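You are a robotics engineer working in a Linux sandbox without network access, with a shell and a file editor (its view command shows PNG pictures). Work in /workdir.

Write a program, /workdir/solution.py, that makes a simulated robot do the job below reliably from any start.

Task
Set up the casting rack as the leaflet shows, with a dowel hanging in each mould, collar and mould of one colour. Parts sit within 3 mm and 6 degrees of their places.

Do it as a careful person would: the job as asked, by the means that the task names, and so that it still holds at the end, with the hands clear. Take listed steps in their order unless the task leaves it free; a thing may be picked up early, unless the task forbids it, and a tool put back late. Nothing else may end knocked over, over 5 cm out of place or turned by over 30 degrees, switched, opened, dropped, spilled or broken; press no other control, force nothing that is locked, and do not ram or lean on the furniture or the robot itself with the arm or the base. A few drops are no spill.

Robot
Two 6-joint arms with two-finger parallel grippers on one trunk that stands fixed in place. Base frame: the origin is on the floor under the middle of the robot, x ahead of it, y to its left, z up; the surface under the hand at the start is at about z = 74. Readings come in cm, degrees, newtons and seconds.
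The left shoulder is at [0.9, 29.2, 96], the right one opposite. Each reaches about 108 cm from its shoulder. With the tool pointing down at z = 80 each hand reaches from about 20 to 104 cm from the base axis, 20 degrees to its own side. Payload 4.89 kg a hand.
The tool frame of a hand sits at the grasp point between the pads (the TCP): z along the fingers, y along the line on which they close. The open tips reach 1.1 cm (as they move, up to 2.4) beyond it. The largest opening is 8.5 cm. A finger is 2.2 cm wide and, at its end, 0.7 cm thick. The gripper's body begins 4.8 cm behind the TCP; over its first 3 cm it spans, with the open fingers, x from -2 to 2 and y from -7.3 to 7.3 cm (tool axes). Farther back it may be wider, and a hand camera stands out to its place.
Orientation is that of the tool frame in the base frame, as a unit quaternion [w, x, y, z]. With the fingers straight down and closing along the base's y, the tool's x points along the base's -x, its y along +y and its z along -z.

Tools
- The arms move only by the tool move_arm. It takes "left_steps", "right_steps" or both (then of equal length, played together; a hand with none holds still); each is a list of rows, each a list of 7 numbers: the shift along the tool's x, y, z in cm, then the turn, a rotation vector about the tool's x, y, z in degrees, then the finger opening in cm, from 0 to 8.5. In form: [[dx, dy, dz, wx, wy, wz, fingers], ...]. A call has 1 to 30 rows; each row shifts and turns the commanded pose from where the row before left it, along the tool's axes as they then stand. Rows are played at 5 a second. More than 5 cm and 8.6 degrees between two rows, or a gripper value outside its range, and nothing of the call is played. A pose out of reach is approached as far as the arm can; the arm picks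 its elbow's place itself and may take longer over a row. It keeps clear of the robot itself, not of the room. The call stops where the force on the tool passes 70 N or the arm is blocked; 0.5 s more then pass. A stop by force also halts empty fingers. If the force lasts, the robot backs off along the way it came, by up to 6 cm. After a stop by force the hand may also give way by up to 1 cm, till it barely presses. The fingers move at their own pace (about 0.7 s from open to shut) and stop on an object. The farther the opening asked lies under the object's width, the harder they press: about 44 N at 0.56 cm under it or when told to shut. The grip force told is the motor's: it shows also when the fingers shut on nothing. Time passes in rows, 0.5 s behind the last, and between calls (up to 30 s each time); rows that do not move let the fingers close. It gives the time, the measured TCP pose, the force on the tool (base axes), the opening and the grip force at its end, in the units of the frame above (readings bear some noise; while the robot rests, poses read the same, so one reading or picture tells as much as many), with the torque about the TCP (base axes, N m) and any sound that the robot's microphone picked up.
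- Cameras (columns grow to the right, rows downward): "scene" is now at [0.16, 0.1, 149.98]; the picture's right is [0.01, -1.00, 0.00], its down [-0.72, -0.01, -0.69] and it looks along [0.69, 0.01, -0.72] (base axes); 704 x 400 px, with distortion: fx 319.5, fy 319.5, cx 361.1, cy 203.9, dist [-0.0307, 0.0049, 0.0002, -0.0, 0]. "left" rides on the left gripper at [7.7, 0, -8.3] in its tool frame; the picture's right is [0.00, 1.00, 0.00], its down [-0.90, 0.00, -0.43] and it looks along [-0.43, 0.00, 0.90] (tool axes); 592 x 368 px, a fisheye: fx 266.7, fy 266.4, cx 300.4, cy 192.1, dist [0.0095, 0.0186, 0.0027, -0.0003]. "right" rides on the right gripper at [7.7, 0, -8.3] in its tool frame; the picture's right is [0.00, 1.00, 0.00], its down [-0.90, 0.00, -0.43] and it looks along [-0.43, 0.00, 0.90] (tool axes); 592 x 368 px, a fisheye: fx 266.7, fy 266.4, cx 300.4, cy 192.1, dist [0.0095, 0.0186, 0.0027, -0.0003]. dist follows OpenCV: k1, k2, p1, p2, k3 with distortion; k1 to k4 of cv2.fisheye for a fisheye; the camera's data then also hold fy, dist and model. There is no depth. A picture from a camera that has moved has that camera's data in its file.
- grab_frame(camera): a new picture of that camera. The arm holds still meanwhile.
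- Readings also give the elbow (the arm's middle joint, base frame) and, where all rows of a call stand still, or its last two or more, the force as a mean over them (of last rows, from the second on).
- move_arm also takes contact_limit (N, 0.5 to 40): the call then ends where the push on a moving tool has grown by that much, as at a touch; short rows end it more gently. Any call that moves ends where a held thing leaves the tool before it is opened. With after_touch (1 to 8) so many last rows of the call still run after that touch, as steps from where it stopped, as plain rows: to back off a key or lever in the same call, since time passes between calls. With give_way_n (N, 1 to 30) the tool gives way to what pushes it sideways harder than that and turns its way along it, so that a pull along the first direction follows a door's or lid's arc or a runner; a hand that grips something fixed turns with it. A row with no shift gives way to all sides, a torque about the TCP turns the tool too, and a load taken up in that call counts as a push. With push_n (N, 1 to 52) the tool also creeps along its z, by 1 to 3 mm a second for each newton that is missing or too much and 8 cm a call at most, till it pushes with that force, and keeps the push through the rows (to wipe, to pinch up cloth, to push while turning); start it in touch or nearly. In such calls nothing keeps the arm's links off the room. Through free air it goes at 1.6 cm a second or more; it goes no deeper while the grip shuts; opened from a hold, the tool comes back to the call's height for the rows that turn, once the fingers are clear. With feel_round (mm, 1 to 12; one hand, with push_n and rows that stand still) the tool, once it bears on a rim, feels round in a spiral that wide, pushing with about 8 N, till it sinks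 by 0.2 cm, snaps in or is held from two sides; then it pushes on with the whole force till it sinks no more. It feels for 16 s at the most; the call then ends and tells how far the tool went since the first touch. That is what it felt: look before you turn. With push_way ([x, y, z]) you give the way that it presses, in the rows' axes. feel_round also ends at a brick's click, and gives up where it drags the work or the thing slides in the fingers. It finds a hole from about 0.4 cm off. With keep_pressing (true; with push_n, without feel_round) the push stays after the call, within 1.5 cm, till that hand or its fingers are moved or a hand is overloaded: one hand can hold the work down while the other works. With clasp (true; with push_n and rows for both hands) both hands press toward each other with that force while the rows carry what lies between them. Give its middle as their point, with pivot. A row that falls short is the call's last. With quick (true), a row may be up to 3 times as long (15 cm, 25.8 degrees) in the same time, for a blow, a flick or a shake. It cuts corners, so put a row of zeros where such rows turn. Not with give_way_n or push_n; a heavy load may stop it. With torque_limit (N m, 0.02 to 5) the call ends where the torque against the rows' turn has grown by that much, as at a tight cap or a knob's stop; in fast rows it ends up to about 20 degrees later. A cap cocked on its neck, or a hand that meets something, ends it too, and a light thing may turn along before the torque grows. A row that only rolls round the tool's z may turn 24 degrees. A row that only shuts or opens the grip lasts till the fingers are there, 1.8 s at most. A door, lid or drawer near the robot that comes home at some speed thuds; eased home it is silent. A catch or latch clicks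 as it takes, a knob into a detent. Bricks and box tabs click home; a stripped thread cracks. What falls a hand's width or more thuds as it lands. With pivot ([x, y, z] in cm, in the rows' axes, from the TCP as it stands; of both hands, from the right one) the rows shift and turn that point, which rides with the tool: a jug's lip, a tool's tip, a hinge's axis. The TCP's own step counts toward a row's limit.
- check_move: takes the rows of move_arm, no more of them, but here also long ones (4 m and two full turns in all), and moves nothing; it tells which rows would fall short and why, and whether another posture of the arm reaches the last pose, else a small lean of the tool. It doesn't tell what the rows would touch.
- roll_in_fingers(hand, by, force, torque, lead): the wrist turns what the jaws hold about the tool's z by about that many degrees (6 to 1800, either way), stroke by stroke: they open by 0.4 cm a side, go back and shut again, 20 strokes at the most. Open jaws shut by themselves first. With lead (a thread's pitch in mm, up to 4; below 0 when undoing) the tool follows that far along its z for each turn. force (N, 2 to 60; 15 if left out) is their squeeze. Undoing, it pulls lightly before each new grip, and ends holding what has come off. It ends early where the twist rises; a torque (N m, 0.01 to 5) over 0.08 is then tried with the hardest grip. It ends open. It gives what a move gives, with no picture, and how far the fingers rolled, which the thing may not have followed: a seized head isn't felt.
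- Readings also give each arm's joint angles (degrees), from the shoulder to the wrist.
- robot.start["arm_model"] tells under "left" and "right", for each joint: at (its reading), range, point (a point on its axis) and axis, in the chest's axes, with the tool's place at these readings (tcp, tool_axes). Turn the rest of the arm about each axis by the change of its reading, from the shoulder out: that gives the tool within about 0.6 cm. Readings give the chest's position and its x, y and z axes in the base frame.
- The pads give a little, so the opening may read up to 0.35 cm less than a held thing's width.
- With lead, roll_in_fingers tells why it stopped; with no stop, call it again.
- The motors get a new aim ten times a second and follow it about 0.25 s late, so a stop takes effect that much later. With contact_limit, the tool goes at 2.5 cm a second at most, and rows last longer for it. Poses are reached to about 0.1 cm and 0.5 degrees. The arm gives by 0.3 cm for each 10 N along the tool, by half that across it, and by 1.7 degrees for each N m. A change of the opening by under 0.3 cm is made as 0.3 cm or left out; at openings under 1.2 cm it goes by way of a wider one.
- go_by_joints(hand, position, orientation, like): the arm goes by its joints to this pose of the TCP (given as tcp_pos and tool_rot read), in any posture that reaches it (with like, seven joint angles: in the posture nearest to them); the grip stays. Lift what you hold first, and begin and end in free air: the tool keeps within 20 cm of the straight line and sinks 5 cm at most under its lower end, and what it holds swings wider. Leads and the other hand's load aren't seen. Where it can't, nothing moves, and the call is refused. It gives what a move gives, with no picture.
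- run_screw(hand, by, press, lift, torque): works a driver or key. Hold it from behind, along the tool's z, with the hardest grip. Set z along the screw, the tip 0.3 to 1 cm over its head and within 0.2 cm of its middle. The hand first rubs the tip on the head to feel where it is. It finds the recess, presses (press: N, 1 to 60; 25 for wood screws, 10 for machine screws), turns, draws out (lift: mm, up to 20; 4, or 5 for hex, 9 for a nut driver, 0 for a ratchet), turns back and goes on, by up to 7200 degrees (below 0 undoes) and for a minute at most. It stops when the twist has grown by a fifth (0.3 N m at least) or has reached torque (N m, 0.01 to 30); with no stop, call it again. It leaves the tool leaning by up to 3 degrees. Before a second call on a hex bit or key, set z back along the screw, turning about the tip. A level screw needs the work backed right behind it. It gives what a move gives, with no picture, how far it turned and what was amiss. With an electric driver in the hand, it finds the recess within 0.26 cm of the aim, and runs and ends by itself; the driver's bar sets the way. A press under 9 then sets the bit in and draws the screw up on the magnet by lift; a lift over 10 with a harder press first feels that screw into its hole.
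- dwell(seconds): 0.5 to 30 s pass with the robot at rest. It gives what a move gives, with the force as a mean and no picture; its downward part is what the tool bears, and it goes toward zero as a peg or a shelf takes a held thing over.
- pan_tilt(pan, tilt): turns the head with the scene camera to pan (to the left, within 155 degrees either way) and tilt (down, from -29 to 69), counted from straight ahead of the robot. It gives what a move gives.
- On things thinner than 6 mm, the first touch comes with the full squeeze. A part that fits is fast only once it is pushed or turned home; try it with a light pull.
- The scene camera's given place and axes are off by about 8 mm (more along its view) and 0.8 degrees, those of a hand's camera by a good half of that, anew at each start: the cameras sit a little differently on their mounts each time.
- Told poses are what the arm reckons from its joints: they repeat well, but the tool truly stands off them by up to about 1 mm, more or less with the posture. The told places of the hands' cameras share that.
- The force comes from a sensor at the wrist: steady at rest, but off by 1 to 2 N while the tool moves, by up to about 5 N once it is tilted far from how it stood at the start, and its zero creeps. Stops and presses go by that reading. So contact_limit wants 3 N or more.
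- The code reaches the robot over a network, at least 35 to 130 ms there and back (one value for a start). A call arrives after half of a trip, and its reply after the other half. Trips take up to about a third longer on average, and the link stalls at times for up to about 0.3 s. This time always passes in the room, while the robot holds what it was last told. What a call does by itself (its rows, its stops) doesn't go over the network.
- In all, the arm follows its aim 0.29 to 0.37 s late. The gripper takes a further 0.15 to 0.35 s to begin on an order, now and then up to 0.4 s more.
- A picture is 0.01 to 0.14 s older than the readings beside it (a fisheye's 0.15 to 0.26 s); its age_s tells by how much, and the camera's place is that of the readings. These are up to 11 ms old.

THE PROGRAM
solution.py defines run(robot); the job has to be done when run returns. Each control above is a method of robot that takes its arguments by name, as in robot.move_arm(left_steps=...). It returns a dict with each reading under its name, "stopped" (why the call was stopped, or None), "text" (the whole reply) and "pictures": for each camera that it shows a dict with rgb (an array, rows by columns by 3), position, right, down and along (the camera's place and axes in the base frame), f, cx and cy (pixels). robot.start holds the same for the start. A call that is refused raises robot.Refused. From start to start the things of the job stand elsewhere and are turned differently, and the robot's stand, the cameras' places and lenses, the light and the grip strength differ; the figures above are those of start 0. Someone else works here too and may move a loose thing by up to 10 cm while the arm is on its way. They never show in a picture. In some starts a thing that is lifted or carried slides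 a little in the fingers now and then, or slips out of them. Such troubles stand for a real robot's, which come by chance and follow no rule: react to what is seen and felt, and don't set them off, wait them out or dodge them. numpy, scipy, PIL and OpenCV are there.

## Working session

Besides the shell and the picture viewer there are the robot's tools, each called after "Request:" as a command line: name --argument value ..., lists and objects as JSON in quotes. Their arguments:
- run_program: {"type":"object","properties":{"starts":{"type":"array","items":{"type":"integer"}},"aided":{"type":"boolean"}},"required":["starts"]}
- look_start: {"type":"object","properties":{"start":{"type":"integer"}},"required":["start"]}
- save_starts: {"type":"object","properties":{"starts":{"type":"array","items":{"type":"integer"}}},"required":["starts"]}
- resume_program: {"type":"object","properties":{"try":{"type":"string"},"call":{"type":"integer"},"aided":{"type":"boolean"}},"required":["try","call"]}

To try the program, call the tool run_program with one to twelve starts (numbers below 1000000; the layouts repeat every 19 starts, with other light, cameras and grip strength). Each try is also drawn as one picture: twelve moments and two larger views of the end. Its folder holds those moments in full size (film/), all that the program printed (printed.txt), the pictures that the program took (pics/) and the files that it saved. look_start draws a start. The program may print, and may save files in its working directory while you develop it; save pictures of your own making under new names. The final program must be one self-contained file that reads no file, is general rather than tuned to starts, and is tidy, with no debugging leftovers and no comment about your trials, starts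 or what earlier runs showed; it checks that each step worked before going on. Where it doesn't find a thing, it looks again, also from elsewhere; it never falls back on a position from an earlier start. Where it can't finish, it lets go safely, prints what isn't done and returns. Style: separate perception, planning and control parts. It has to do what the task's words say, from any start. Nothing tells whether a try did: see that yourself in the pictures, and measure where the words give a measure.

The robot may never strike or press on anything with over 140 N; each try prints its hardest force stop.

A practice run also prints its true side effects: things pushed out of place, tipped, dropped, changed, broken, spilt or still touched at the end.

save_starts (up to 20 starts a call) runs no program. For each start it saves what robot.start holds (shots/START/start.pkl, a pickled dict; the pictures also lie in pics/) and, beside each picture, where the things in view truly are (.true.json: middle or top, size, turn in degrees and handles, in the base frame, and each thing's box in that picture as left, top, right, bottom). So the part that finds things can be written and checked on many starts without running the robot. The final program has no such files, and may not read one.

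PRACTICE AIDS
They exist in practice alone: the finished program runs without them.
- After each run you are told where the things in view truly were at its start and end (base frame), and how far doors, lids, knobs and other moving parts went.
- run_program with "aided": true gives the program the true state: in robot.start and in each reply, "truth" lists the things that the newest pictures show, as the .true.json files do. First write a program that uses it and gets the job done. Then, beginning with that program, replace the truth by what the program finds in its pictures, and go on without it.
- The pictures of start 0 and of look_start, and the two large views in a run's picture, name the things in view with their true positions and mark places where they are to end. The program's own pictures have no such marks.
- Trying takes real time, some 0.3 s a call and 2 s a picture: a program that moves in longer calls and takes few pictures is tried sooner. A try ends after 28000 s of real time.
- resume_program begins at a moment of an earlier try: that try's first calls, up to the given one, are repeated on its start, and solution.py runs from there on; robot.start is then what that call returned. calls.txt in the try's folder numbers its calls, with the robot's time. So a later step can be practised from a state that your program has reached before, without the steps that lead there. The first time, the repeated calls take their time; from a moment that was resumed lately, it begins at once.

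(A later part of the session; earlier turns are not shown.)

```bash
cd /workdir; cat src/35_scene.py
```

```text
# ---------------------------------------------------------------------------
# Perception: what is where
# ---------------------------------------------------------------------------

AREA = (30, -70), (120, 75)
LEANING = np.array([1.0, 1.0, 0, 2.0, 2.0, 0])
SURE = 0.8
FREE = np.array([1.0, 1.0, 1.0, 8.0, 8.0, 8.0])


def usual_rests(shape):
    """The ways in which a part is laid out for the job."""
    if shape is BAR:
        return [resting(BAR, STANDING, lift) for lift in (BAR_REST_TOP, 0)] + [resting(BAR, about(EX, 24))]
    return [resting(shape, STANDING, DOWEL_STAND_FLOOR if shape is DOWEL else 0)]


def lying_attitudes(shape):
    """How a part may lie; one with a collar or a lip lies aslant."""
    aslant = {DOWEL: [about(EY, 86.3)], MOULD: [about(EY, 85)]}
    return {BAR: [ON_EDGE], UPRIGHT: [ON_SIDE, ON_EDGE], **aslant}.get(shape, [ON_SIDE])


def fallen_rests(shape):
    """The ways in which a part may come to lie, on the table or on the base."""
    attitudes = lying_attitudes(shape) + [ON_HEAD] * (shape in (LEVEL, MOULD))
    return ([resting(shape, attitude) for attitude in attitudes]
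            + [resting(shape, attitude, BASE_TOP) for attitude in attitudes + [STANDING]])


def yaws_to_try(shape, rest):
    """The turns about the vertical that make a resting shape look different."""
    if not shape.period and abs(rest.R[2, 2]) > 0.99:
        return np.zeros(1)
    return np.arange(0, 180 if rest.tilt < 1 else 360, 3 if shape is BAR else 12)


def right_way_up(body):
    """The body with its z upward, if it is one that is the same either way."""
    if body.shape in (JACKET, BAR) and body.pose.tilt > 90:
        return body.at(body.pose * Pose(2 * body.shape.middle, ON_HEAD))
    return body


def merit(found):
    return (found.edges + 0.5 * found.paint) * convincing(found, 0.45)


class Scene:
    """The base, the parts that are accounted for, and what has to be kept clear of."""

    def __init__(self, base, steps):
        self.base, self.steps = base, steps
        self.parts = []
        self.fixtures = []
        self.table = None
        self.clutter = None
        self.last_loss = base.middle

    def bodies(self, *left_out):
        return [body for body in [self.base] + self.parts + self.fixtures if body not in left_out]

    def loose(self, shape, colour):
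        return [part for part in self.parts if (part.shape, part.colour, part.seat) == (shape, colour, None)]

    def due_seats(self):
        """The empty seats of the first of the leaflet's steps that isn't complete."""
        empty = [[seat for seat in seats if not seat.part] for seats in self.steps]
        return next(filter(None, empty), [])

    def missing(self):
        """The kinds of part of which some aren't accounted for, with their number."""
        counts = [(shape, colour, count - sum((part.shape, part.colour) == (shape, colour) for part in self.parts))
                  for shape, colour, count in KIT]
        return [entry for entry in counts if entry[2] > 0]

    def on_table(self, places, margin=0.0):
        pose, half = self.table
        return (np.abs((places[..., :2] - pose.p[:2]) @ pose.R[:2, :2]) < half - margin).all(-1)

    def chart_room(self, chart):
        """Finds the table and the leaflet, and fences off the wall behind and the neighbour's table."""
        self.table, leaflet = find_table(chart), find_leaflet(chart, self.base)
        if not self.table or not leaflet:
            return False
        pose, (depth, width) = self.table
        wall = plain("wall", Box((depth + 0.5, -width - 30, 0), (depth + 10, width + 30, 80)))
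        neighbour = plain("next table", Box((-depth, -width - 40, -5), (depth, -width - 5, 10)))
        self.fixtures = [leaflet, Body(wall, pose), Body(neighbour, pose)]
        return True

    def chart_clutter(self, chart):
        self.clutter = Clutter(chart, self.on_table(chart.cells), self.bodies())

    def move_rack(self, pose):
        """Notes a new pose of the base; what sits in it goes along."""
        shift = pose * self.base.pose.inverse()
        for body in [self.base] + [part for part in self.parts if part.seat]:
            body.pose = shift * body.pose

    def forget(self, part):
        self.parts.remove(part)
        self.last_loss = part.middle
        if part.seat:
            part.seat.part = None

    def settle(self):
        """Gives each empty seat the loose part that sits in it, if any."""
        for seat in itertools.chain(*self.steps):
            for part in self.loose(seat.shape, seat.colour):
                if not seat.part and seat.holds(part, self.base):
                    part.seat, seat.part = seat, part

    def search(self, chart, least):
        """Looks for the parts that aren't accounted for: as laid out, in their seats, and as they may have fallen.

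        Finds of less than the least merit are passed over.
        """
        for shape, colour, count in self.missing():
            guesses = [(score + 0.15, body) for score, body in self.guesses(chart, shape, colour, count, False)]
            if sum(score > 1.35 for score, _ in guesses) < count:
                astray = self.seat_guesses(chart.views, shape, colour) + (
                    self.dowel_guesses(chart, colour) if shape is DOWEL else self.guesses(chart, shape, colour, count, True))
                guesses += [(score, body) for score, body in astray if self.borne(body)]
            for score, body in sorted(guesses, key=lambda guess: -guess[0]):
                apart = all(np.linalg.norm(body.middle - part.middle) > 2 for part in self.parts if part.shape is shape)
                if score > least and count and apart:
                    log("   merit", body, round(score, 2))  # dev
                    self.parts.append(right_way_up(body))
                    count -= 1
        self.settle()

    def seat_guesses(self, views, shape, colour):
        """Bodies fitted in and on the seats for this shape, each with its merit."""
        others, found = self.bodies(), []
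        for seat in itertools.chain(*self.steps):
            if seat.shape is shape and not seat.part:
                for share in (0, 0.5, 1):
                    body = Body(shape, (self.base.pose * seat.place).shifted(share * seat.depth * EZ), colour)
                    near = best_views(body, views, others, 4)
                    body = fit(body, near, others, FREE, COARSE if share else FINE)
                    found.append((merit(evidence(body, near, others)), body))
        return found

    def guesses(self, chart, shape, colour, count, fallen):
        """Bodies fitted at the likeliest spots of a chart, each with its merit. A fallen one may lean on something."""
        others, found = self.bodies(), []
        allowed = self.on_table(chart.cells, -1.0)
        for rest in usual_rests(shape) + (fallen_rests(shape) if fallen else []):
            yaws = yaws_to_try(shape, rest)
            turns = [0] if len(yaws) == 1 else (-3, -1.5, 0, 1.5, 3) if shape is BAR else np.arange(-16, 17, 4)
            if shape is UPRIGHT and rest.tilt < 1:
                turns = np.arange(-90, 90, 10)
            for pose in chart.spots(shape, colour, rest, yaws, allowed, count + 1 + (count > 1)):
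                body = Body(shape, pose, colour)
                views = best_views(body, chart.views, others, 4 if fallen or shape is BAR else 3)
                body = scan(body, [turned(body, angle) for angle in turns], shift_grid(EX, EY, 1.2, 0.2), views, others)
                if shape is BAR or fallen and self.gap_round(body) < 1.0:
                    body = fit(body, views, others, FREE, COARSE)
                else:
                    body = fit(body, views, others, LEANING if shape is DOWEL else ON_TABLE)
                if self.has_room(body):
                    found.append((merit(evidence(body, views, others)), body))
        return found

    def dowel_guesses(self, chart, colour):
        """Dowels fitted wherever a collar shows, however they lie or lean, each with its merit."""
        others, found = self.bodies(), []
        for collar in chart.knobs(colour, 0.8, np.arange(0.9, 15, 0.6), self.on_table(chart.cells, -1.0), 14):
            views = [view for view in chart.views if view.shows(collar[None], self.parts + [self.base])[0]]
            for body in dowels_from(collar, colour, views, 2) if views else ():
                near = best_views(body, chart.views, others, 4)
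                body = fit(body, near, others, FREE, COARSE)
                if self.has_room(body):
                    found.append((merit(evidence(body, near, others)), body))
        return found

    def has_room(self, body):
        """Whether a body could be there: over the table, and neither inside another nor floating high."""
        skin = body.skin
        clear = all(other.distance(skin).min() > -0.8 for other in self.bodies())
        return clear and -0.5 < skin[:, 2].min() - TABLE_Z < PIN_TOP + 1

    def gap_round(self, body):
        """How far a body is from the nearest thing other than the table."""
        things = self.bodies() + ([self.clutter] if self.clutter else [])
        return min(thing.distance(body.skin).min() for thing in things)

    def borne(self, body):
        """Whether a body has something under it to rest on."""
        return min(body.skin[:, 2].min() - TABLE_Z, self.gap_round(body)) < 0.5

    def sighting(self, body, view, reach=1.0):
        """The body as this view shows it, if it is within reach of where it was believed to be; else None."""
        others = self.bodies(body)
        spread = LEANING if body.shape is DOWEL and body.standing else ON_TABLE
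        seen = fit(body, [view], others, spread)
        found = evidence(seen, [view], others)
        if found.edges < SURE and reach:
            turns = np.arange(-2, 3) * 6 / body.shape.radius if body.shape.period or not body.standing else [0]
            shifted = scan(body, [turned(body, angle) for angle in turns], shift_grid(EX, EY, reach, 0.1),
                           [view], others, 0.1)
            shifted = fit(shifted, [view], others, spread)
            better = evidence(shifted, [view], others)
            if better.edges > found.edges + 0.05:
                seen, found = shifted, better
        return seen if convincing(found) and (reach or found.edges > SURE - 0.05 and found.count > 40) else None

    def base_anew(self, views):
        """The base as these views show it, wherever that is; else None."""
        rough = find_base(Chart(views, *AREA))
        if not rough:
            return None
        others = [part for part in self.parts if not part.seat]
        base = scan(rough, [turned(rough, angle) for angle in range(-3, 4)], shift_grid(EX, EY, 2.0, 0.2), views, others)
        base = fit(base, views, others, ON_TABLE, COARSE)
        return base if evidence(base, views, others).edges > SURE - 0.1 else None

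    def unseated(self, views):
        """The parts that these views no longer show in their seats. A jacket is told by the mould that hides it."""
        amiss = []
        for part in [part for part in self.parts if part.shape is not JACKET]:
            others = self.bodies(part)
            seen = fit(part, views, others, LEANING if part.shape is DOWEL else ON_TABLE)
            found = evidence(seen, views, others)
            log("   inspect", part, np.round(found, 2), (seen.middle - (self.base.pose * part.seat.place).to_world(part.shape.middle)).round(2), round(seen.pose.tilt, 1))  # dev
            if found.count >= 40 and not (convincing(found) and part.seat.holds(seen, self.base)):
                amiss.append(part)
        return amiss

    def gone(self, views):
        """The loose parts whose place these views show bare."""
        absent = []
        for part in self.parts:
            near = [view for view in views if np.linalg.norm(part.middle - view.pose.p) < 36]
            if near and not part.seat:
                painted, others = part.pose.to_world(part.shape.painted), self.bodies(part)
                found = np.concatenate([view.materials(painted, others) for view in near])
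                bare = (found == MATERIALS.index("table")).sum()
                if bare > max(3, 0.4 * (found != MATERIALS.index("unseen")).sum()):
                    if not any(self.sighting(part, view) for view in near):
                        absent.append(part)
        return absent

    def held(self, part, view, grip):
        """The part as this view shows it between the fingers, where it was last held by this grip; else None.

        One view tells distance poorly, so its foot is taken to be as high as before unless it has clearly slid.
        """
        others = self.bodies(part)
        expected = part.at(view.tool * grip.inverse())
        pads = view.tool * Pose((0, 0, fingertip(view.opening) - PAD_DEPTH))
        hanging = part.shape is DOWEL and expected.pose.tilt < 35
        if hanging:
            expected = swung_to_band(expected, view, pads)
        ray = pads.to_local(view.pose.p)
        sight_line = pads * Pose(R=about(EY, np.degrees(np.arctan2(-ray[0], -ray[2]))))
        lean = 1.0 if part.shape is DOWEL or not expected.standing else 0.2
        firm = fit(expected, [view], others, (0.05, 0.1, 0.15, 0.4, lean, 0.4), FINE, sight_line)
        swung = fit(expected, [view], others, (0.05, 0.1, 0.15, 0.4, 3.0, 0.4), COARSE, sight_line)
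        span = 60 / part.shape.radius + 6
        scanned = scan(expected, swings(expected, pads, np.linspace(-span, span, 25)),
                       shift_grid(pads.R[:, 0], pads.R[:, 2], 1.5, 0.1), [view], others, 0.1)
        slid = [fit(body, [view], others, (0.4, 0.15, 0.4, 1.5, 4.0, 1.0), reaches, pads)
                for body, reaches in ((swung, COARSE), (scanned, FINE))]
        candidates = [firm, swung] + slid
        scores = np.array([evidence(body, [view], others).edges for body in candidates]) + (0.07, 0.03, 0, 0)
        log("   scores", scores.round(2))  # dev
        seen = candidates[scores.argmax()]
        aside = sight_line.to_local(seen.pose.to_world(expected.pose.to_local(pads.p)))[0]
        rise, bearing = seen.pose.p[2] - expected.pose.p[2], seen.pose.p - view.pose.p
        if abs(aside) < 0.12 and abs(rise) < 0.3:
            seen.pose = seen.pose.shifted(-rise * unit(bearing) / min(unit(bearing)[2], -0.5))
        if hanging:
            seen = swung_to_band(seen, view, pads)
        return seen if scores.max() > 0.5 else None
```

```bash
cd /workdir; cat src/40_planning.py
```

```text
# ---------------------------------------------------------------------------
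# Planning: the arm and the room it needs
# ---------------------------------------------------------------------------

SIDES = {"left": 1, "right": -1}
SHOULDER = np.array([6.0, 42.0, 96.0])
ARM_SPAN, ARM_OFFSET, KNUCKLE, WRIST_TO_TCP = 81.7, 13.4, 10.0, 24.2
JOINT_RADIUS, FOREARM_RADIUS, FLANGE_RADIUS = 6.3, 4.8, 4.2
ROLL_LIMIT, LEAN_LIMIT, TILT_LIMIT = 165.0, 55.0, 56.0
POINTING_DOWN = np.diag([-1.0, 1.0, -1.0])
ROW_SHIFT, ROW_TURN = 3.0, 7.0
GENTLE_ROW, GUARDED_ROW = 0.12, 0.5
TRAVEL_HEIGHT, SEARCH_HEIGHT = 13.5, 19.0
MOST_OUTLOOKS = 18
LEAST_ROOM, AMPLE_ROOM = 0.5, 1.2
EASY_REACH = np.array([62.0, 20.0, TABLE_Z])

PALM_POINTS = np.vstack([solid.surface(1.6) for solid in (
    Box((6.3, -1.8, -12.0), (9.8, 1.8, -8.3)), Box((-5.7, -1.6, -12.0), (-3.2, 1.6, -8.5)),
    Box((-1.9, -1.5, -4.9), (1.9, 1.5, -4.8)), Rod(3.7, -12.0, -9.5))])


def tool_attitude(yaw=0.0, pitch=0.0, roll=0.0):
    """The tool's axes: at zero it points down with the camera toward the robot; pitch swings the fingers ahead."""
    return about(EZ, yaw) @ about(EY, -pitch) @ about(EX, roll) @ POINTING_DOWN


def tool_pose(x, y, height, yaw=0.0, pitch=0.0):
    return Pose((x, y, TABLE_Z + height), tool_attitude(yaw, pitch))


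def hand_points(opening):
    """Points on the fingers, and points on the rest of the hand, in the tool frame."""
    solids = finger_solids(opening)
    fingers = np.vstack([solid.surface(0.8) for solid in solids[0::4] + solids[1::4]])
    links = np.vstack([solid.surface(1.7) for solid in solids[2::4] + solids[3::4]])
    return fingers, np.vstack([links, PALM_POINTS])


def carried(points, tools):
    """Points of the tool frame for each of several tool poses."""
    return np.array([tool.to_world(points) for tool in tools])


class Postures:
    """How an arm stands for each of several tool poses."""

    def __init__(self, hand, tools):
        side, axes = SIDES[hand], np.array([tool.R for tool in tools])
        x, y, z = axes.transpose(2, 0, 1)
        wrist = np.array([tool.p for tool in tools]) - WRIST_TO_TCP * z
        shoulder = SHOULDER * (1, side, 1)
        flat = (wrist - shoulder)[:, :2]
        heading = np.arctan2(flat[:, 1], flat[:, 0]) + side * np.arcsin(ARM_OFFSET / np.hypot(*flat.T).clip(20))
        across = np.stack([-np.sin(heading), np.cos(heading), 0 * heading], 1)
        link = unit(np.cross(z, across))
        knuckle = wrist - KNUCKLE * link
        forearm_end = knuckle + side * ARM_OFFSET * across
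        span = np.linalg.norm(forearm_end - shoulder, axis=1)
        elbow = (forearm_end + shoulder) / 2 + np.sqrt((ARM_SPAN ** 2 - span ** 2).clip(0))[:, None] / 2 * EZ
        self.slack = ARM_SPAN - span
        self.roll = np.degrees(np.arctan2((link * y).sum(1), -(link * x).sum(1)))
        self.unwound_yaw = np.degrees(heading) - self.roll
        lean = np.degrees(np.arcsin((across * z).sum(1)))
        self.possible = ((self.slack > 0.8) & (span > 25) & (np.abs(self.roll) < ROLL_LIMIT)
                         & (np.abs(lean) < LEAN_LIMIT) & (-z[:, 2] > np.cos(np.radians(TILT_LIMIT + 8))))
        forearm = unit(elbow - forearm_end)
        self.balls = np.stack([wrist, knuckle, (knuckle + forearm_end) / 2, forearm_end, forearm_end + 8 * forearm,
                               forearm_end + 16 * forearm, wrist + 6 * z, wrist + 10 * z], 1)
        self.radii = np.repeat([JOINT_RADIUS, FOREARM_RADIUS, FLANGE_RADIUS], [4, 2, 2])


def gaps(points, bodies, reach=3.0):
    """Each point's distance from the nearest of the bodies, as far as reach."""
    flat = points.reshape(-1, 3)
    nearest = np.full(len(flat), reach)
    low, high = flat.min(0), flat.max(0)
    for body in bodies:
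        skin = body.skin
        near_low, near_high = skin.min(0) - reach - 0.2, skin.max(0) + reach + 0.2
        if (near_low < high).all() and (near_high > low).all():
            near = ((flat > near_low) & (flat < near_high)).all(1)
            nearest[near] = np.minimum(nearest[near], body.distance(flat[near]))
    return nearest.reshape(points.shape[:-1])


def arm_room(postures, bodies):
    """For each posture the least distance of the wrist and forearm from the table and the bodies."""
    nearest = np.minimum(gaps(postures.balls, bodies, 12.0), postures.balls[..., 2] - TABLE_Z)
    return (nearest - postures.radii).min(1)


def crowding(room, needed, ample):
    """A cost that is nil with ample room, grows as it dwindles, and is infinite below what is needed."""
    return np.where(room < needed, np.inf, (1 - (room - needed) / (ample - needed)).clip(0) ** 2)


def upward(tool):
    """The way in which the hand leaves a part: as steeply as the pads allow."""
    return unit(EZ - tool.R[2, 1] * tool.R[:, 1])


# ---------------------------------------------------------------------------
# Planning: grips
# ---------------------------------------------------------------------------

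# The ways to hold each part: the jaws' turn about its axis, its width there, how low on it the pads may reach from
# its top (None if they can't come from there), and the height at which they take it from the side.
Hold = namedtuple("Hold", "turn width floor waist")
HOLDS = {
    LEVEL: [Hold(0, 2.8, 0.8, 0.9)],
    JACKET: [Hold(0, 4.95, 1.4, 1.75)],
    MOULD: [Hold(0, 4.8, 3.7, 4.0)],
    UPRIGHT: [Hold(0, 3.6, 7.0, 6.0), Hold(90, 1.8, 7.0, 6.0)],
    BAR: [Hold(0, 3.0, 0.2, 0.7)],
    DOWEL: [Hold(0, 1.78, 9.45, 10.0), Hold(0, 0.6, None, 6.5), Hold(0, 0.6, None, 2.5)],
}
APPROACH_MARGINS = 2.0, 1.1, 0.6
RELEASE_MARGIN = 0.9
PAD_OVER_TABLE = 0.15

# grip is the tool's pose in the part's frame; the part is set down turned by twist about its own axis, and is
# let go shortfall above its place where the pads reach too low on it to go all the way.
Transfer = namedtuple("Transfer", "cost hand part width opening grip twist shortfall")


def pad_corners(width):
    tip = fingertip(width)
    return np.array([(i * PAD_WIDTH / 2, j * (width / 2 + 0.8), tip) for i in (-1, 1) for j in (-1, 1)])


def basic_grip(hold, pitch, offset):
    """The tool's pose in a part's frame with the pads on its axis, as low as the hold allows."""
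    c, s = np.cos(np.radians(pitch)), abs(np.sin(np.radians(pitch)))
    height = hold.floor + PAD_DEPTH * c + PAD_WIDTH / 2 * s if abs(pitch) <= TILT_LIMIT else hold.waist
    pads = Pose((offset, 0, height), tool_attitude(hold.turn, pitch))
    return pads * Pose((0, 0, PAD_DEPTH - fingertip(hold.width)))


def closed_grip(transfer, tool):
    """The grip that results at this tool pose: the jaws centre and square the part, and leave the rest as it was."""
    pads = Pose((0, 0, fingertip(transfer.width) - PAD_DEPTH))
    planned = transfer.grip * pads
    step = planned.step_to(transfer.part.pose.inverse() * tool * pads)
    return planned.nudged(step * (1, 0, 1, 0, 1, 0)) * pads.inverse()


def twists(shape, pose):
    """The turns about its own axis that leave a part looking the same; for a lying one, those with level jaws."""
    if shape.period:
        return np.arange(0, 360, shape.period)
    level = np.degrees(np.arctan2(pose.R[2, 1], pose.R[2, 0]))
    return level + np.array([0, 180]) if abs(pose.R[2, 2]) < 0.98 else np.arange(0, 360, 15) - pose.yaw


def grips_from_above(shape, pose, grip):
    """Each twist that brings a grip to a part from above with fairly level jaws, and the grip so twisted."""
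    options = [(twist, Pose.flat(0, 0, 0, twist) * grip) for twist in twists(shape, pose)]
    return [(twist, twisted) for twist, twisted in options
            if angle_between(pose.R @ twisted.R[:, 2], -EZ) <= TILT_LIMIT and abs(pose.R[2] @ twisted.R[:, 1]) < 0.6]


def off_the_table(pose, grip, width):
    """The grip, drawn back as far as is needed to keep the fingertips over the table."""
    tool = pose * grip
    lack = TABLE_Z + PAD_OVER_TABLE - tool.to_world(pad_corners(width + APPROACH_MARGINS[1]))[:, 2].min()
    if lack <= 0:
        return grip
    sideways = np.hypot(*pose.R[:2, 2]) * (pose.R[:, 2] @ tool.R[:, 2] < -0.5)
    return pose.inverse() * tool.shifted(lack * (upward(tool) / upward(tool)[2] - 0.6 * sideways * pose.R[:, 2]))


class Planner:
    """Chooses hands, grips and paths for a scene. tried holds the stances that have led to nothing of late."""

    def __init__(self, scene):
        self.scene = scene
        self.tried = []

    def hand_costs(self, body, tools, opening, others, supports):
        """How tight it is for the hand at each of these poses round a body; the fingers may skim its supports."""
        fingers, rest = [carried(points, tools) for points in hand_points(opening)]
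        lifts = np.array([2.0 * upward(tool) for tool in tools])[:, None]
        fingers, rest = np.hstack([fingers, fingers[:, ::3] + lifts]), np.hstack([rest, rest[:, ::3] + lifts])
        rest_room = np.minimum(gaps(rest, others + supports), rest[..., 2] - TABLE_Z).min(1)
        clutter_room = self.scene.clutter.distance(np.hstack([fingers, rest])).min(1)
        return (3 * crowding(gaps(fingers, others).min(1), 0.2, 1.2) + 3 * crowding(rest_room, 0.6, 2.5)
                + crowding(gaps(rest, [body]).min(1), 0.3, 1.0)
                + np.where(gaps(fingers, supports).min(1) < 0.0, np.inf, 0)
                + 4 * (1 - clutter_room).clip(0, 2) ** 2)

    def attempts(self, hand, tool):
        """How often a stance like this one has been tried."""
        steps = [tool.step_to(other) for other_hand, other in self.tried if other_hand == hand]
        return sum(np.linalg.norm(step[:3]) < 2.5 and np.linalg.norm(step[3:]) < 25 for step in steps)

    def arm_costs(self, hand, tools, rise):
        """How hard it is for an arm to be at each of these poses and to rise from there, and its wrist's roll."""
        postures = Postures(hand, tools)
        raised = Postures(hand, [tool.shifted(rise * EZ) for tool in tools])
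        room = arm_room(postures, self.scene.bodies())
        costs = (3 * crowding(np.minimum(postures.slack, raised.slack), 0.8, 5.0) + 3 * crowding(room, 1.0, 4.0)
                 + (postures.roll / 180) ** 2 + [self.attempts(hand, tool) for tool in tools])
        return np.where(postures.possible & raised.possible, costs, np.inf), postures.roll

    def stances(self, body, grip, width, opening, others, supports):
        """The ways to stand round a body with a grip: twist, the grip so twisted, and cost and roll for each hand."""
        options = [(twist, off_the_table(body.pose, twisted, width))
                   for twist, twisted in grips_from_above(body.shape, body.pose, grip)]
        if not options:
            return [], {}
        tools = [body.pose * grip for _, grip in options]
        rise = TRAVEL_HEIGHT + (0 if body.standing else body.shape.skin[:, 2].max())
        arms = {hand: self.arm_costs(hand, tools, rise) for hand in HANDS}
        costs = np.array([(angle_between(tool.R[:, 2], -EZ) / 30) ** 2 for tool in tools])
        useful = np.flatnonzero(np.isfinite(np.minimum(*[cost for cost, _ in arms.values()])))
        if len(useful):
            costs[useful] += self.hand_costs(body, [tools[k] for k in useful], opening, others, supports)
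        return options, {hand: (cost + costs, roll) for hand, (cost, roll) in arms.items()}

    def transfer(self, part, start, target, supports=()):
        """The best way to bring a part from a start pose to a target pose with one grip, or None."""
        scene, shape, lying, placed = self.scene, part.shape, part.at(start), part.at(target)
        supports = [scene.base] + list(supports)
        others = scene.bodies(part, *supports)
        if gaps(placed.skin, [body for body in others if not body.seat]).min() < 0.2:
            return None
        under = [body for body in supports + others if body.distance(lying.skin).min() < 0.3]
        around = scene.bodies(part, *under)
        pitches = sorted(np.arange(-140, 141, 10.0) if shape is not BAR else (-20, -10, 0, 10, 20), key=abs)
        offsets = (0, -1.7, 1.7, -3.4, 3.4) if shape is BAR else (0,)
        best = None
        for pitch, hold, offset in itertools.product(pitches, HOLDS[shape], offsets):
            if hold.floor is None and abs(pitch) <= TILT_LIMIT:
                continue
            handicap = 0.3 * abs(offset) + 0.5 * (pitch < 0) + 1.0 * (hold.floor is None)
            grip = basic_grip(hold, pitch, offset)
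            if (best and best.cost < handicap + 2 * (pitch / 30) ** 2 * (lying.standing and placed.standing)
                    or not grips_from_above(shape, target, grip)):
                continue
            for extra, margin in enumerate(APPROACH_MARGINS):
                takes, take_costs = self.stances(lying, grip, hold.width, hold.width + margin, around, under)
                if takes and any(np.isfinite(take_costs[hand][0]).any() for hand in HANDS):
                    break
            else:
                continue
            lowest = min((taken.to_world(pad_corners(hold.width))[:, 2]).min() for _, taken in takes)
            shortfall = max(0.0, hold.floor - lowest) if placed.standing else 0.0
            raised = placed.at(target.shifted(shortfall * EZ))
            puts, put_costs = self.stances(raised, grip, hold.width, hold.width + RELEASE_MARGIN, others, supports)
            for hand in HANDS if puts else ():
                (take, take_roll), (put, put_roll) = take_costs[hand], put_costs[hand]
                costs = take[:, None] + put + np.abs(take_roll[:, None] - put_roll) / 180 + handicap + 2 * extra
                i, j = np.unravel_index(costs.argmin(), costs.shape)
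                if costs[i, j] < (best.cost if best else np.inf):
                    best = Transfer(costs[i, j], hand, part, hold.width, hold.width + margin, takes[i][1],
                                    puts[j][0] - takes[i][0], shortfall)
        return best

    def seating(self, part, start, seat):
        return self.transfer(part, start, seat.target(self.scene.base), [support.part for support in seat.supports])

    def next_move(self, seats):
        """The place and the transfer to go on with, or None.

        A part goes straight to its seat if it can. Else what lies in the way is moved aside, or else the part itself
        is set down anew for a better grip. Nothing is fetched from under the bar or the dowels.
        """
        scene, wanted = self.scene, {}
        if seats[0].shape not in (LEVEL, DOWEL) and any(part.seat for part in scene.parts if part.shape in (BAR, DOWEL)):
            return None
        for seat in seats[::-1] if seats[0].shape in (JACKET, UPRIGHT) else seats:
            if all(support.part for support in seat.supports):
                parts = scene.loose(seat.shape, seat.colour)
                transfers = list(filter(None, [self.seating(part, part.pose, seat) for part in parts]))
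                if transfers:
                    return seat, min(transfers, key=lambda transfer: transfer.cost)
                wanted.update(dict.fromkeys(parts, seat))
        places = np.vstack([(scene.base.pose * seat.place).to_world(seat.shape.skin) for seat in seats])
        strays = [part for part in scene.parts if not part.seat and part.distance(places).min() < 3.0]
        moves = (self.set_down(part, wanted.get(part)) for part in dict.fromkeys(strays + list(wanted)))
        return next(filter(None, moves), None) if wanted else None

    def set_down(self, part, seat):
        """A spot for a part and the transfer to it, or None. Spots from which it can go on to the seat come first."""
        moves = []
        for spot in self.free_spots(part):
            transfer = self.transfer(part, part.pose, spot.pose)
            if transfer:
                onward = seat and self.seating(part, spot.pose, seat)
                moves.append((transfer.cost + (onward.cost if onward else 100), spot, transfer))
        return min(moves, key=lambda move: move[0])[1:] if moves else None

    def free_spots(self, part):
        """Places on the table where a part has room, on either side of the robot: standing, then lying."""
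        scene, shape = self.scene, part.shape
        cells = shift_grid(EX, EY, 40, 2) + scene.table[0].p
        cells = cells[scene.on_table(cells, 5.0)]
        attitudes = [(STANDING, np.arange(0, 180, 45) if shape.period else [0])] * (shape is not DOWEL)
        attitudes += [(attitude, np.arange(0, 360, 45)) for attitude in lying_attitudes(shape) if shape is not BAR]
        for attitude, yaws in attitudes:
            for yaw, side in itertools.product(yaws, SIDES.values()):
                rest = Pose(R=about(EZ, yaw)) * resting(shape, attitude)
                points = cells[:, None] + rest.to_world(shape.skin[::len(shape.skin) // 24])
                room = np.minimum(gaps(points, scene.bodies(part), 9.0), scene.clutter.distance(points)).min(1)
                worth = room - 0.1 * np.linalg.norm(cells - EASY_REACH * (1, side, 1), axis=1)
                fits = (room > 1.0) & scene.on_table(points, 5.0).all(1) & (side * cells[:, 1] > -5)
                if fits.any():
                    yield Spot(rest.shifted(cells[np.where(fits, worth, -np.inf).argmax()]))

    def unloading(self, hand, load):
        """A spot for a held part and the twist to set it down with, or None."""
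        part = load.part
        for spot in itertools.chain(filter(None, [load.origin]), self.free_spots(part)):
            options, costs = self.stances(part.at(spot.pose), load.grip, load.width, load.width + RELEASE_MARGIN,
                                          self.scene.bodies(part, self.scene.base), [self.scene.base])
            if options and np.isfinite(costs[hand][0]).any():
                return spot, options[costs[hand][0].argmin()][0]
        return None

    # -----------------------------------------------------------------------
    # Paths
    # -----------------------------------------------------------------------

    def roomy(self, hand, tools):
        """Those of these poses that the open hand takes with ease."""
        postures, bodies = Postures(hand, tools), self.scene.bodies()
        points = carried(np.vstack(hand_points(WIDEST))[::3], tools)
        room = np.minimum(gaps(points, bodies).min(1), arm_room(postures, bodies))
        return list(itertools.compress(tools, postures.possible & (postures.slack > 2) & (room > 2)))

    def viewpoint(self, hand, wish):
        """A pose near the wished one, drawn toward the robot as far as reach and room demand, or None."""
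        return next(iter(self.roomy(hand, [wish.shifted(-back * EX) for back in range(0, 30, 2)])), None)

    def outlooks(self, place):
        """Hands and poses from which to search the table, so that each shows what the earlier ones showed least."""
        scene, bodies = self.scene, self.scene.bodies()
        points, spots = [shift_grid(EX, EY, 60, spacing) + scene.table[0].p + EZ for spacing in (2.5, 6)]
        points, spots = points[scene.on_table(points)], spots[scene.on_table(spots, -4.0)]
        points[scene.base.distance(points) < 0] += BASE_TOP * EZ
        points = points[gaps(points, bodies) > 0]
        worth = np.exp(-np.linalg.norm((points - place)[:, :2], axis=1) / 8) + 0.01
        stances = [(hand, tool) for hand, side in SIDES.items() for tool in self.roomy(hand, [
            tool_pose(x, y, SEARCH_HEIGHT, yaw, pitch)
            for x, y, _ in spots if side * y > -6 for yaw in range(-80, 81, 40) for pitch in (0, 20)])]
        clear = np.array([clearness(tool, points, bodies) for _, tool in stances])
        eyes = np.array([(tool * CAMERA_MOUNT).p for _, tool in stances])
        for _ in range(MOST_OUTLOOKS if stances else 0):
            best = (clear @ worth).argmax()
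            yield stances[best]
            worth *= 1 - 0.6 * clear[best]
            clear[np.linalg.norm(eyes - eyes[best], axis=1) < 9] *= 0.3

    def route(self, hand, start, goal, opening, load):
        """Tool poses from start to goal as legs: straight up, across, and straight down; or None.

        An empty hand crosses above all the parts. A loaded one crosses as low as is clear, and stays at that height.
        """
        points = np.vstack([points[::3] for points in hand_points(opening)]
                           + ([load.grip.to_local(load.part.shape.skin)] if load else []))
        bodies = self.scene.bodies(load and load.part)
        ends = [waypoint(hand, pose) for pose in (start, goal)]
        best, least = None, np.inf
        for detour, vias in enumerate(detours(*ends)):
            level = [end * (1, 1, 0, 1, 1, 1) for end in [ends[0]] + vias + [ends[1]]]
            across = sweep(level)
            cloud = carried(points, across)
            lowest = TABLE_Z + (1.5 if load else TRAVEL_HEIGHT) - cloud[..., 2].min()
            usual = max(lowest, start.p[2], goal.p[2])
            lower = [] if load else np.r_[np.arange(usual - 2, lowest, -2.0), lowest]
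            for height in np.r_[usual, lower, usual + 1:TABLE_Z + 42]:
                cost = max(height, usual) + 4 * min(detour, 1) + 0.1 * detour
                if cost >= least:
                    break
                tools = [tool.shifted(height * EZ) for tool in across]
                postures, raised = Postures(hand, tools), cloud + height * EZ
                if postures.possible.all() and arm_room(postures, bodies).min() > 1.0:
                    room = min(gaps(raised, bodies, AMPLE_ROOM).min(), self.scene.clutter.distance(raised).min())
                    cost += 100 * (AMPLE_ROOM - room)
                    if room > LEAST_ROOM and cost < least:
                        best, least = tools, cost
        return best and [straight(start, best[0]), best[1:], [] if load else straight(best[-1], goal)]


def clearness(tool, points, bodies):
    """How well a hand's camera would show each point from this pose, beside the fingers and past the bodies."""
    camera = tool * CAMERA_MOUNT
    right, down, along = camera.to_local(points).T
    shown = (np.abs(right) < along) & (down > -0.6 * along) & (down < 0.1 * along)
    for body in bodies:
        shown[shown] = ~body.hides(points[shown], camera.p, 0.5)
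    return shown * np.minimum(1, (28 / np.linalg.norm(points - camera.p, axis=1)) ** 2)


def waypoint(hand, pose):
    """A tool pose as place, yaw, pitch and roll, with the yaw wound as the wrist is."""
    yaw, pitch, roll = Rotation.from_matrix(pose.R @ POINTING_DOWN).as_euler("ZYX", degrees=True)
    unwound = Postures(hand, [pose]).unwound_yaw[0]
    return np.r_[pose.p, unwound + wrap(yaw - unwound), -pitch, roll]


def detours(a, b):
    """Lists of waypoints to go by: none, then ever nearer to the robot, where there is room to turn."""
    yield []
    for x in (min(a[0], b[0]) - 6, min(a[0], b[0]) - 14, 55):
        yield [np.r_[x, ((a + b) / 2)[1:]]]
        yield [np.r_[x, a[1:]], np.r_[x, b[1:]]]


def sweep(waypoints):
    """Tool poses through these waypoints, a row apart."""
    rows = [waypoints[0]]
    for a, b in zip(waypoints, waypoints[1:]):
        count = int(np.ceil(max(np.linalg.norm((b - a)[:3]) / ROW_SHIFT, np.abs(b - a)[3:].sum() / ROW_TURN, 1)))
        rows += list(np.linspace(a, b, count + 1)[1:])
    return [Pose(row[:3], tool_attitude(*row[3:])) for row in rows]


def straight(a, b, shift=ROW_SHIFT):
    """Tool poses from a (left out) to b, no more than this shift apart."""
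    step = a.step_to(b)
    count = int(np.ceil(max(np.linalg.norm(step[:3]) / shift, np.linalg.norm(step[3:]) / ROW_TURN) - 1e-6))
    return [a.nudged(step * k / count) for k in range(1, count + 1)]


def descent(top, bottom):
    """Tool poses from just over a rim to just under a floor, slow where either may be met."""
    height = top.p[2] - bottom.p[2]
    if height < 1.7:
        return straight(top, bottom, GENTLE_ROW)
    entered, near = top.shifted(-0.8 * EZ), bottom.shifted(0.8 * EZ)
    return straight(top, entered, GENTLE_ROW) + straight(entered, near, GUARDED_ROW) + straight(near, bottom, GENTLE_ROW)
```

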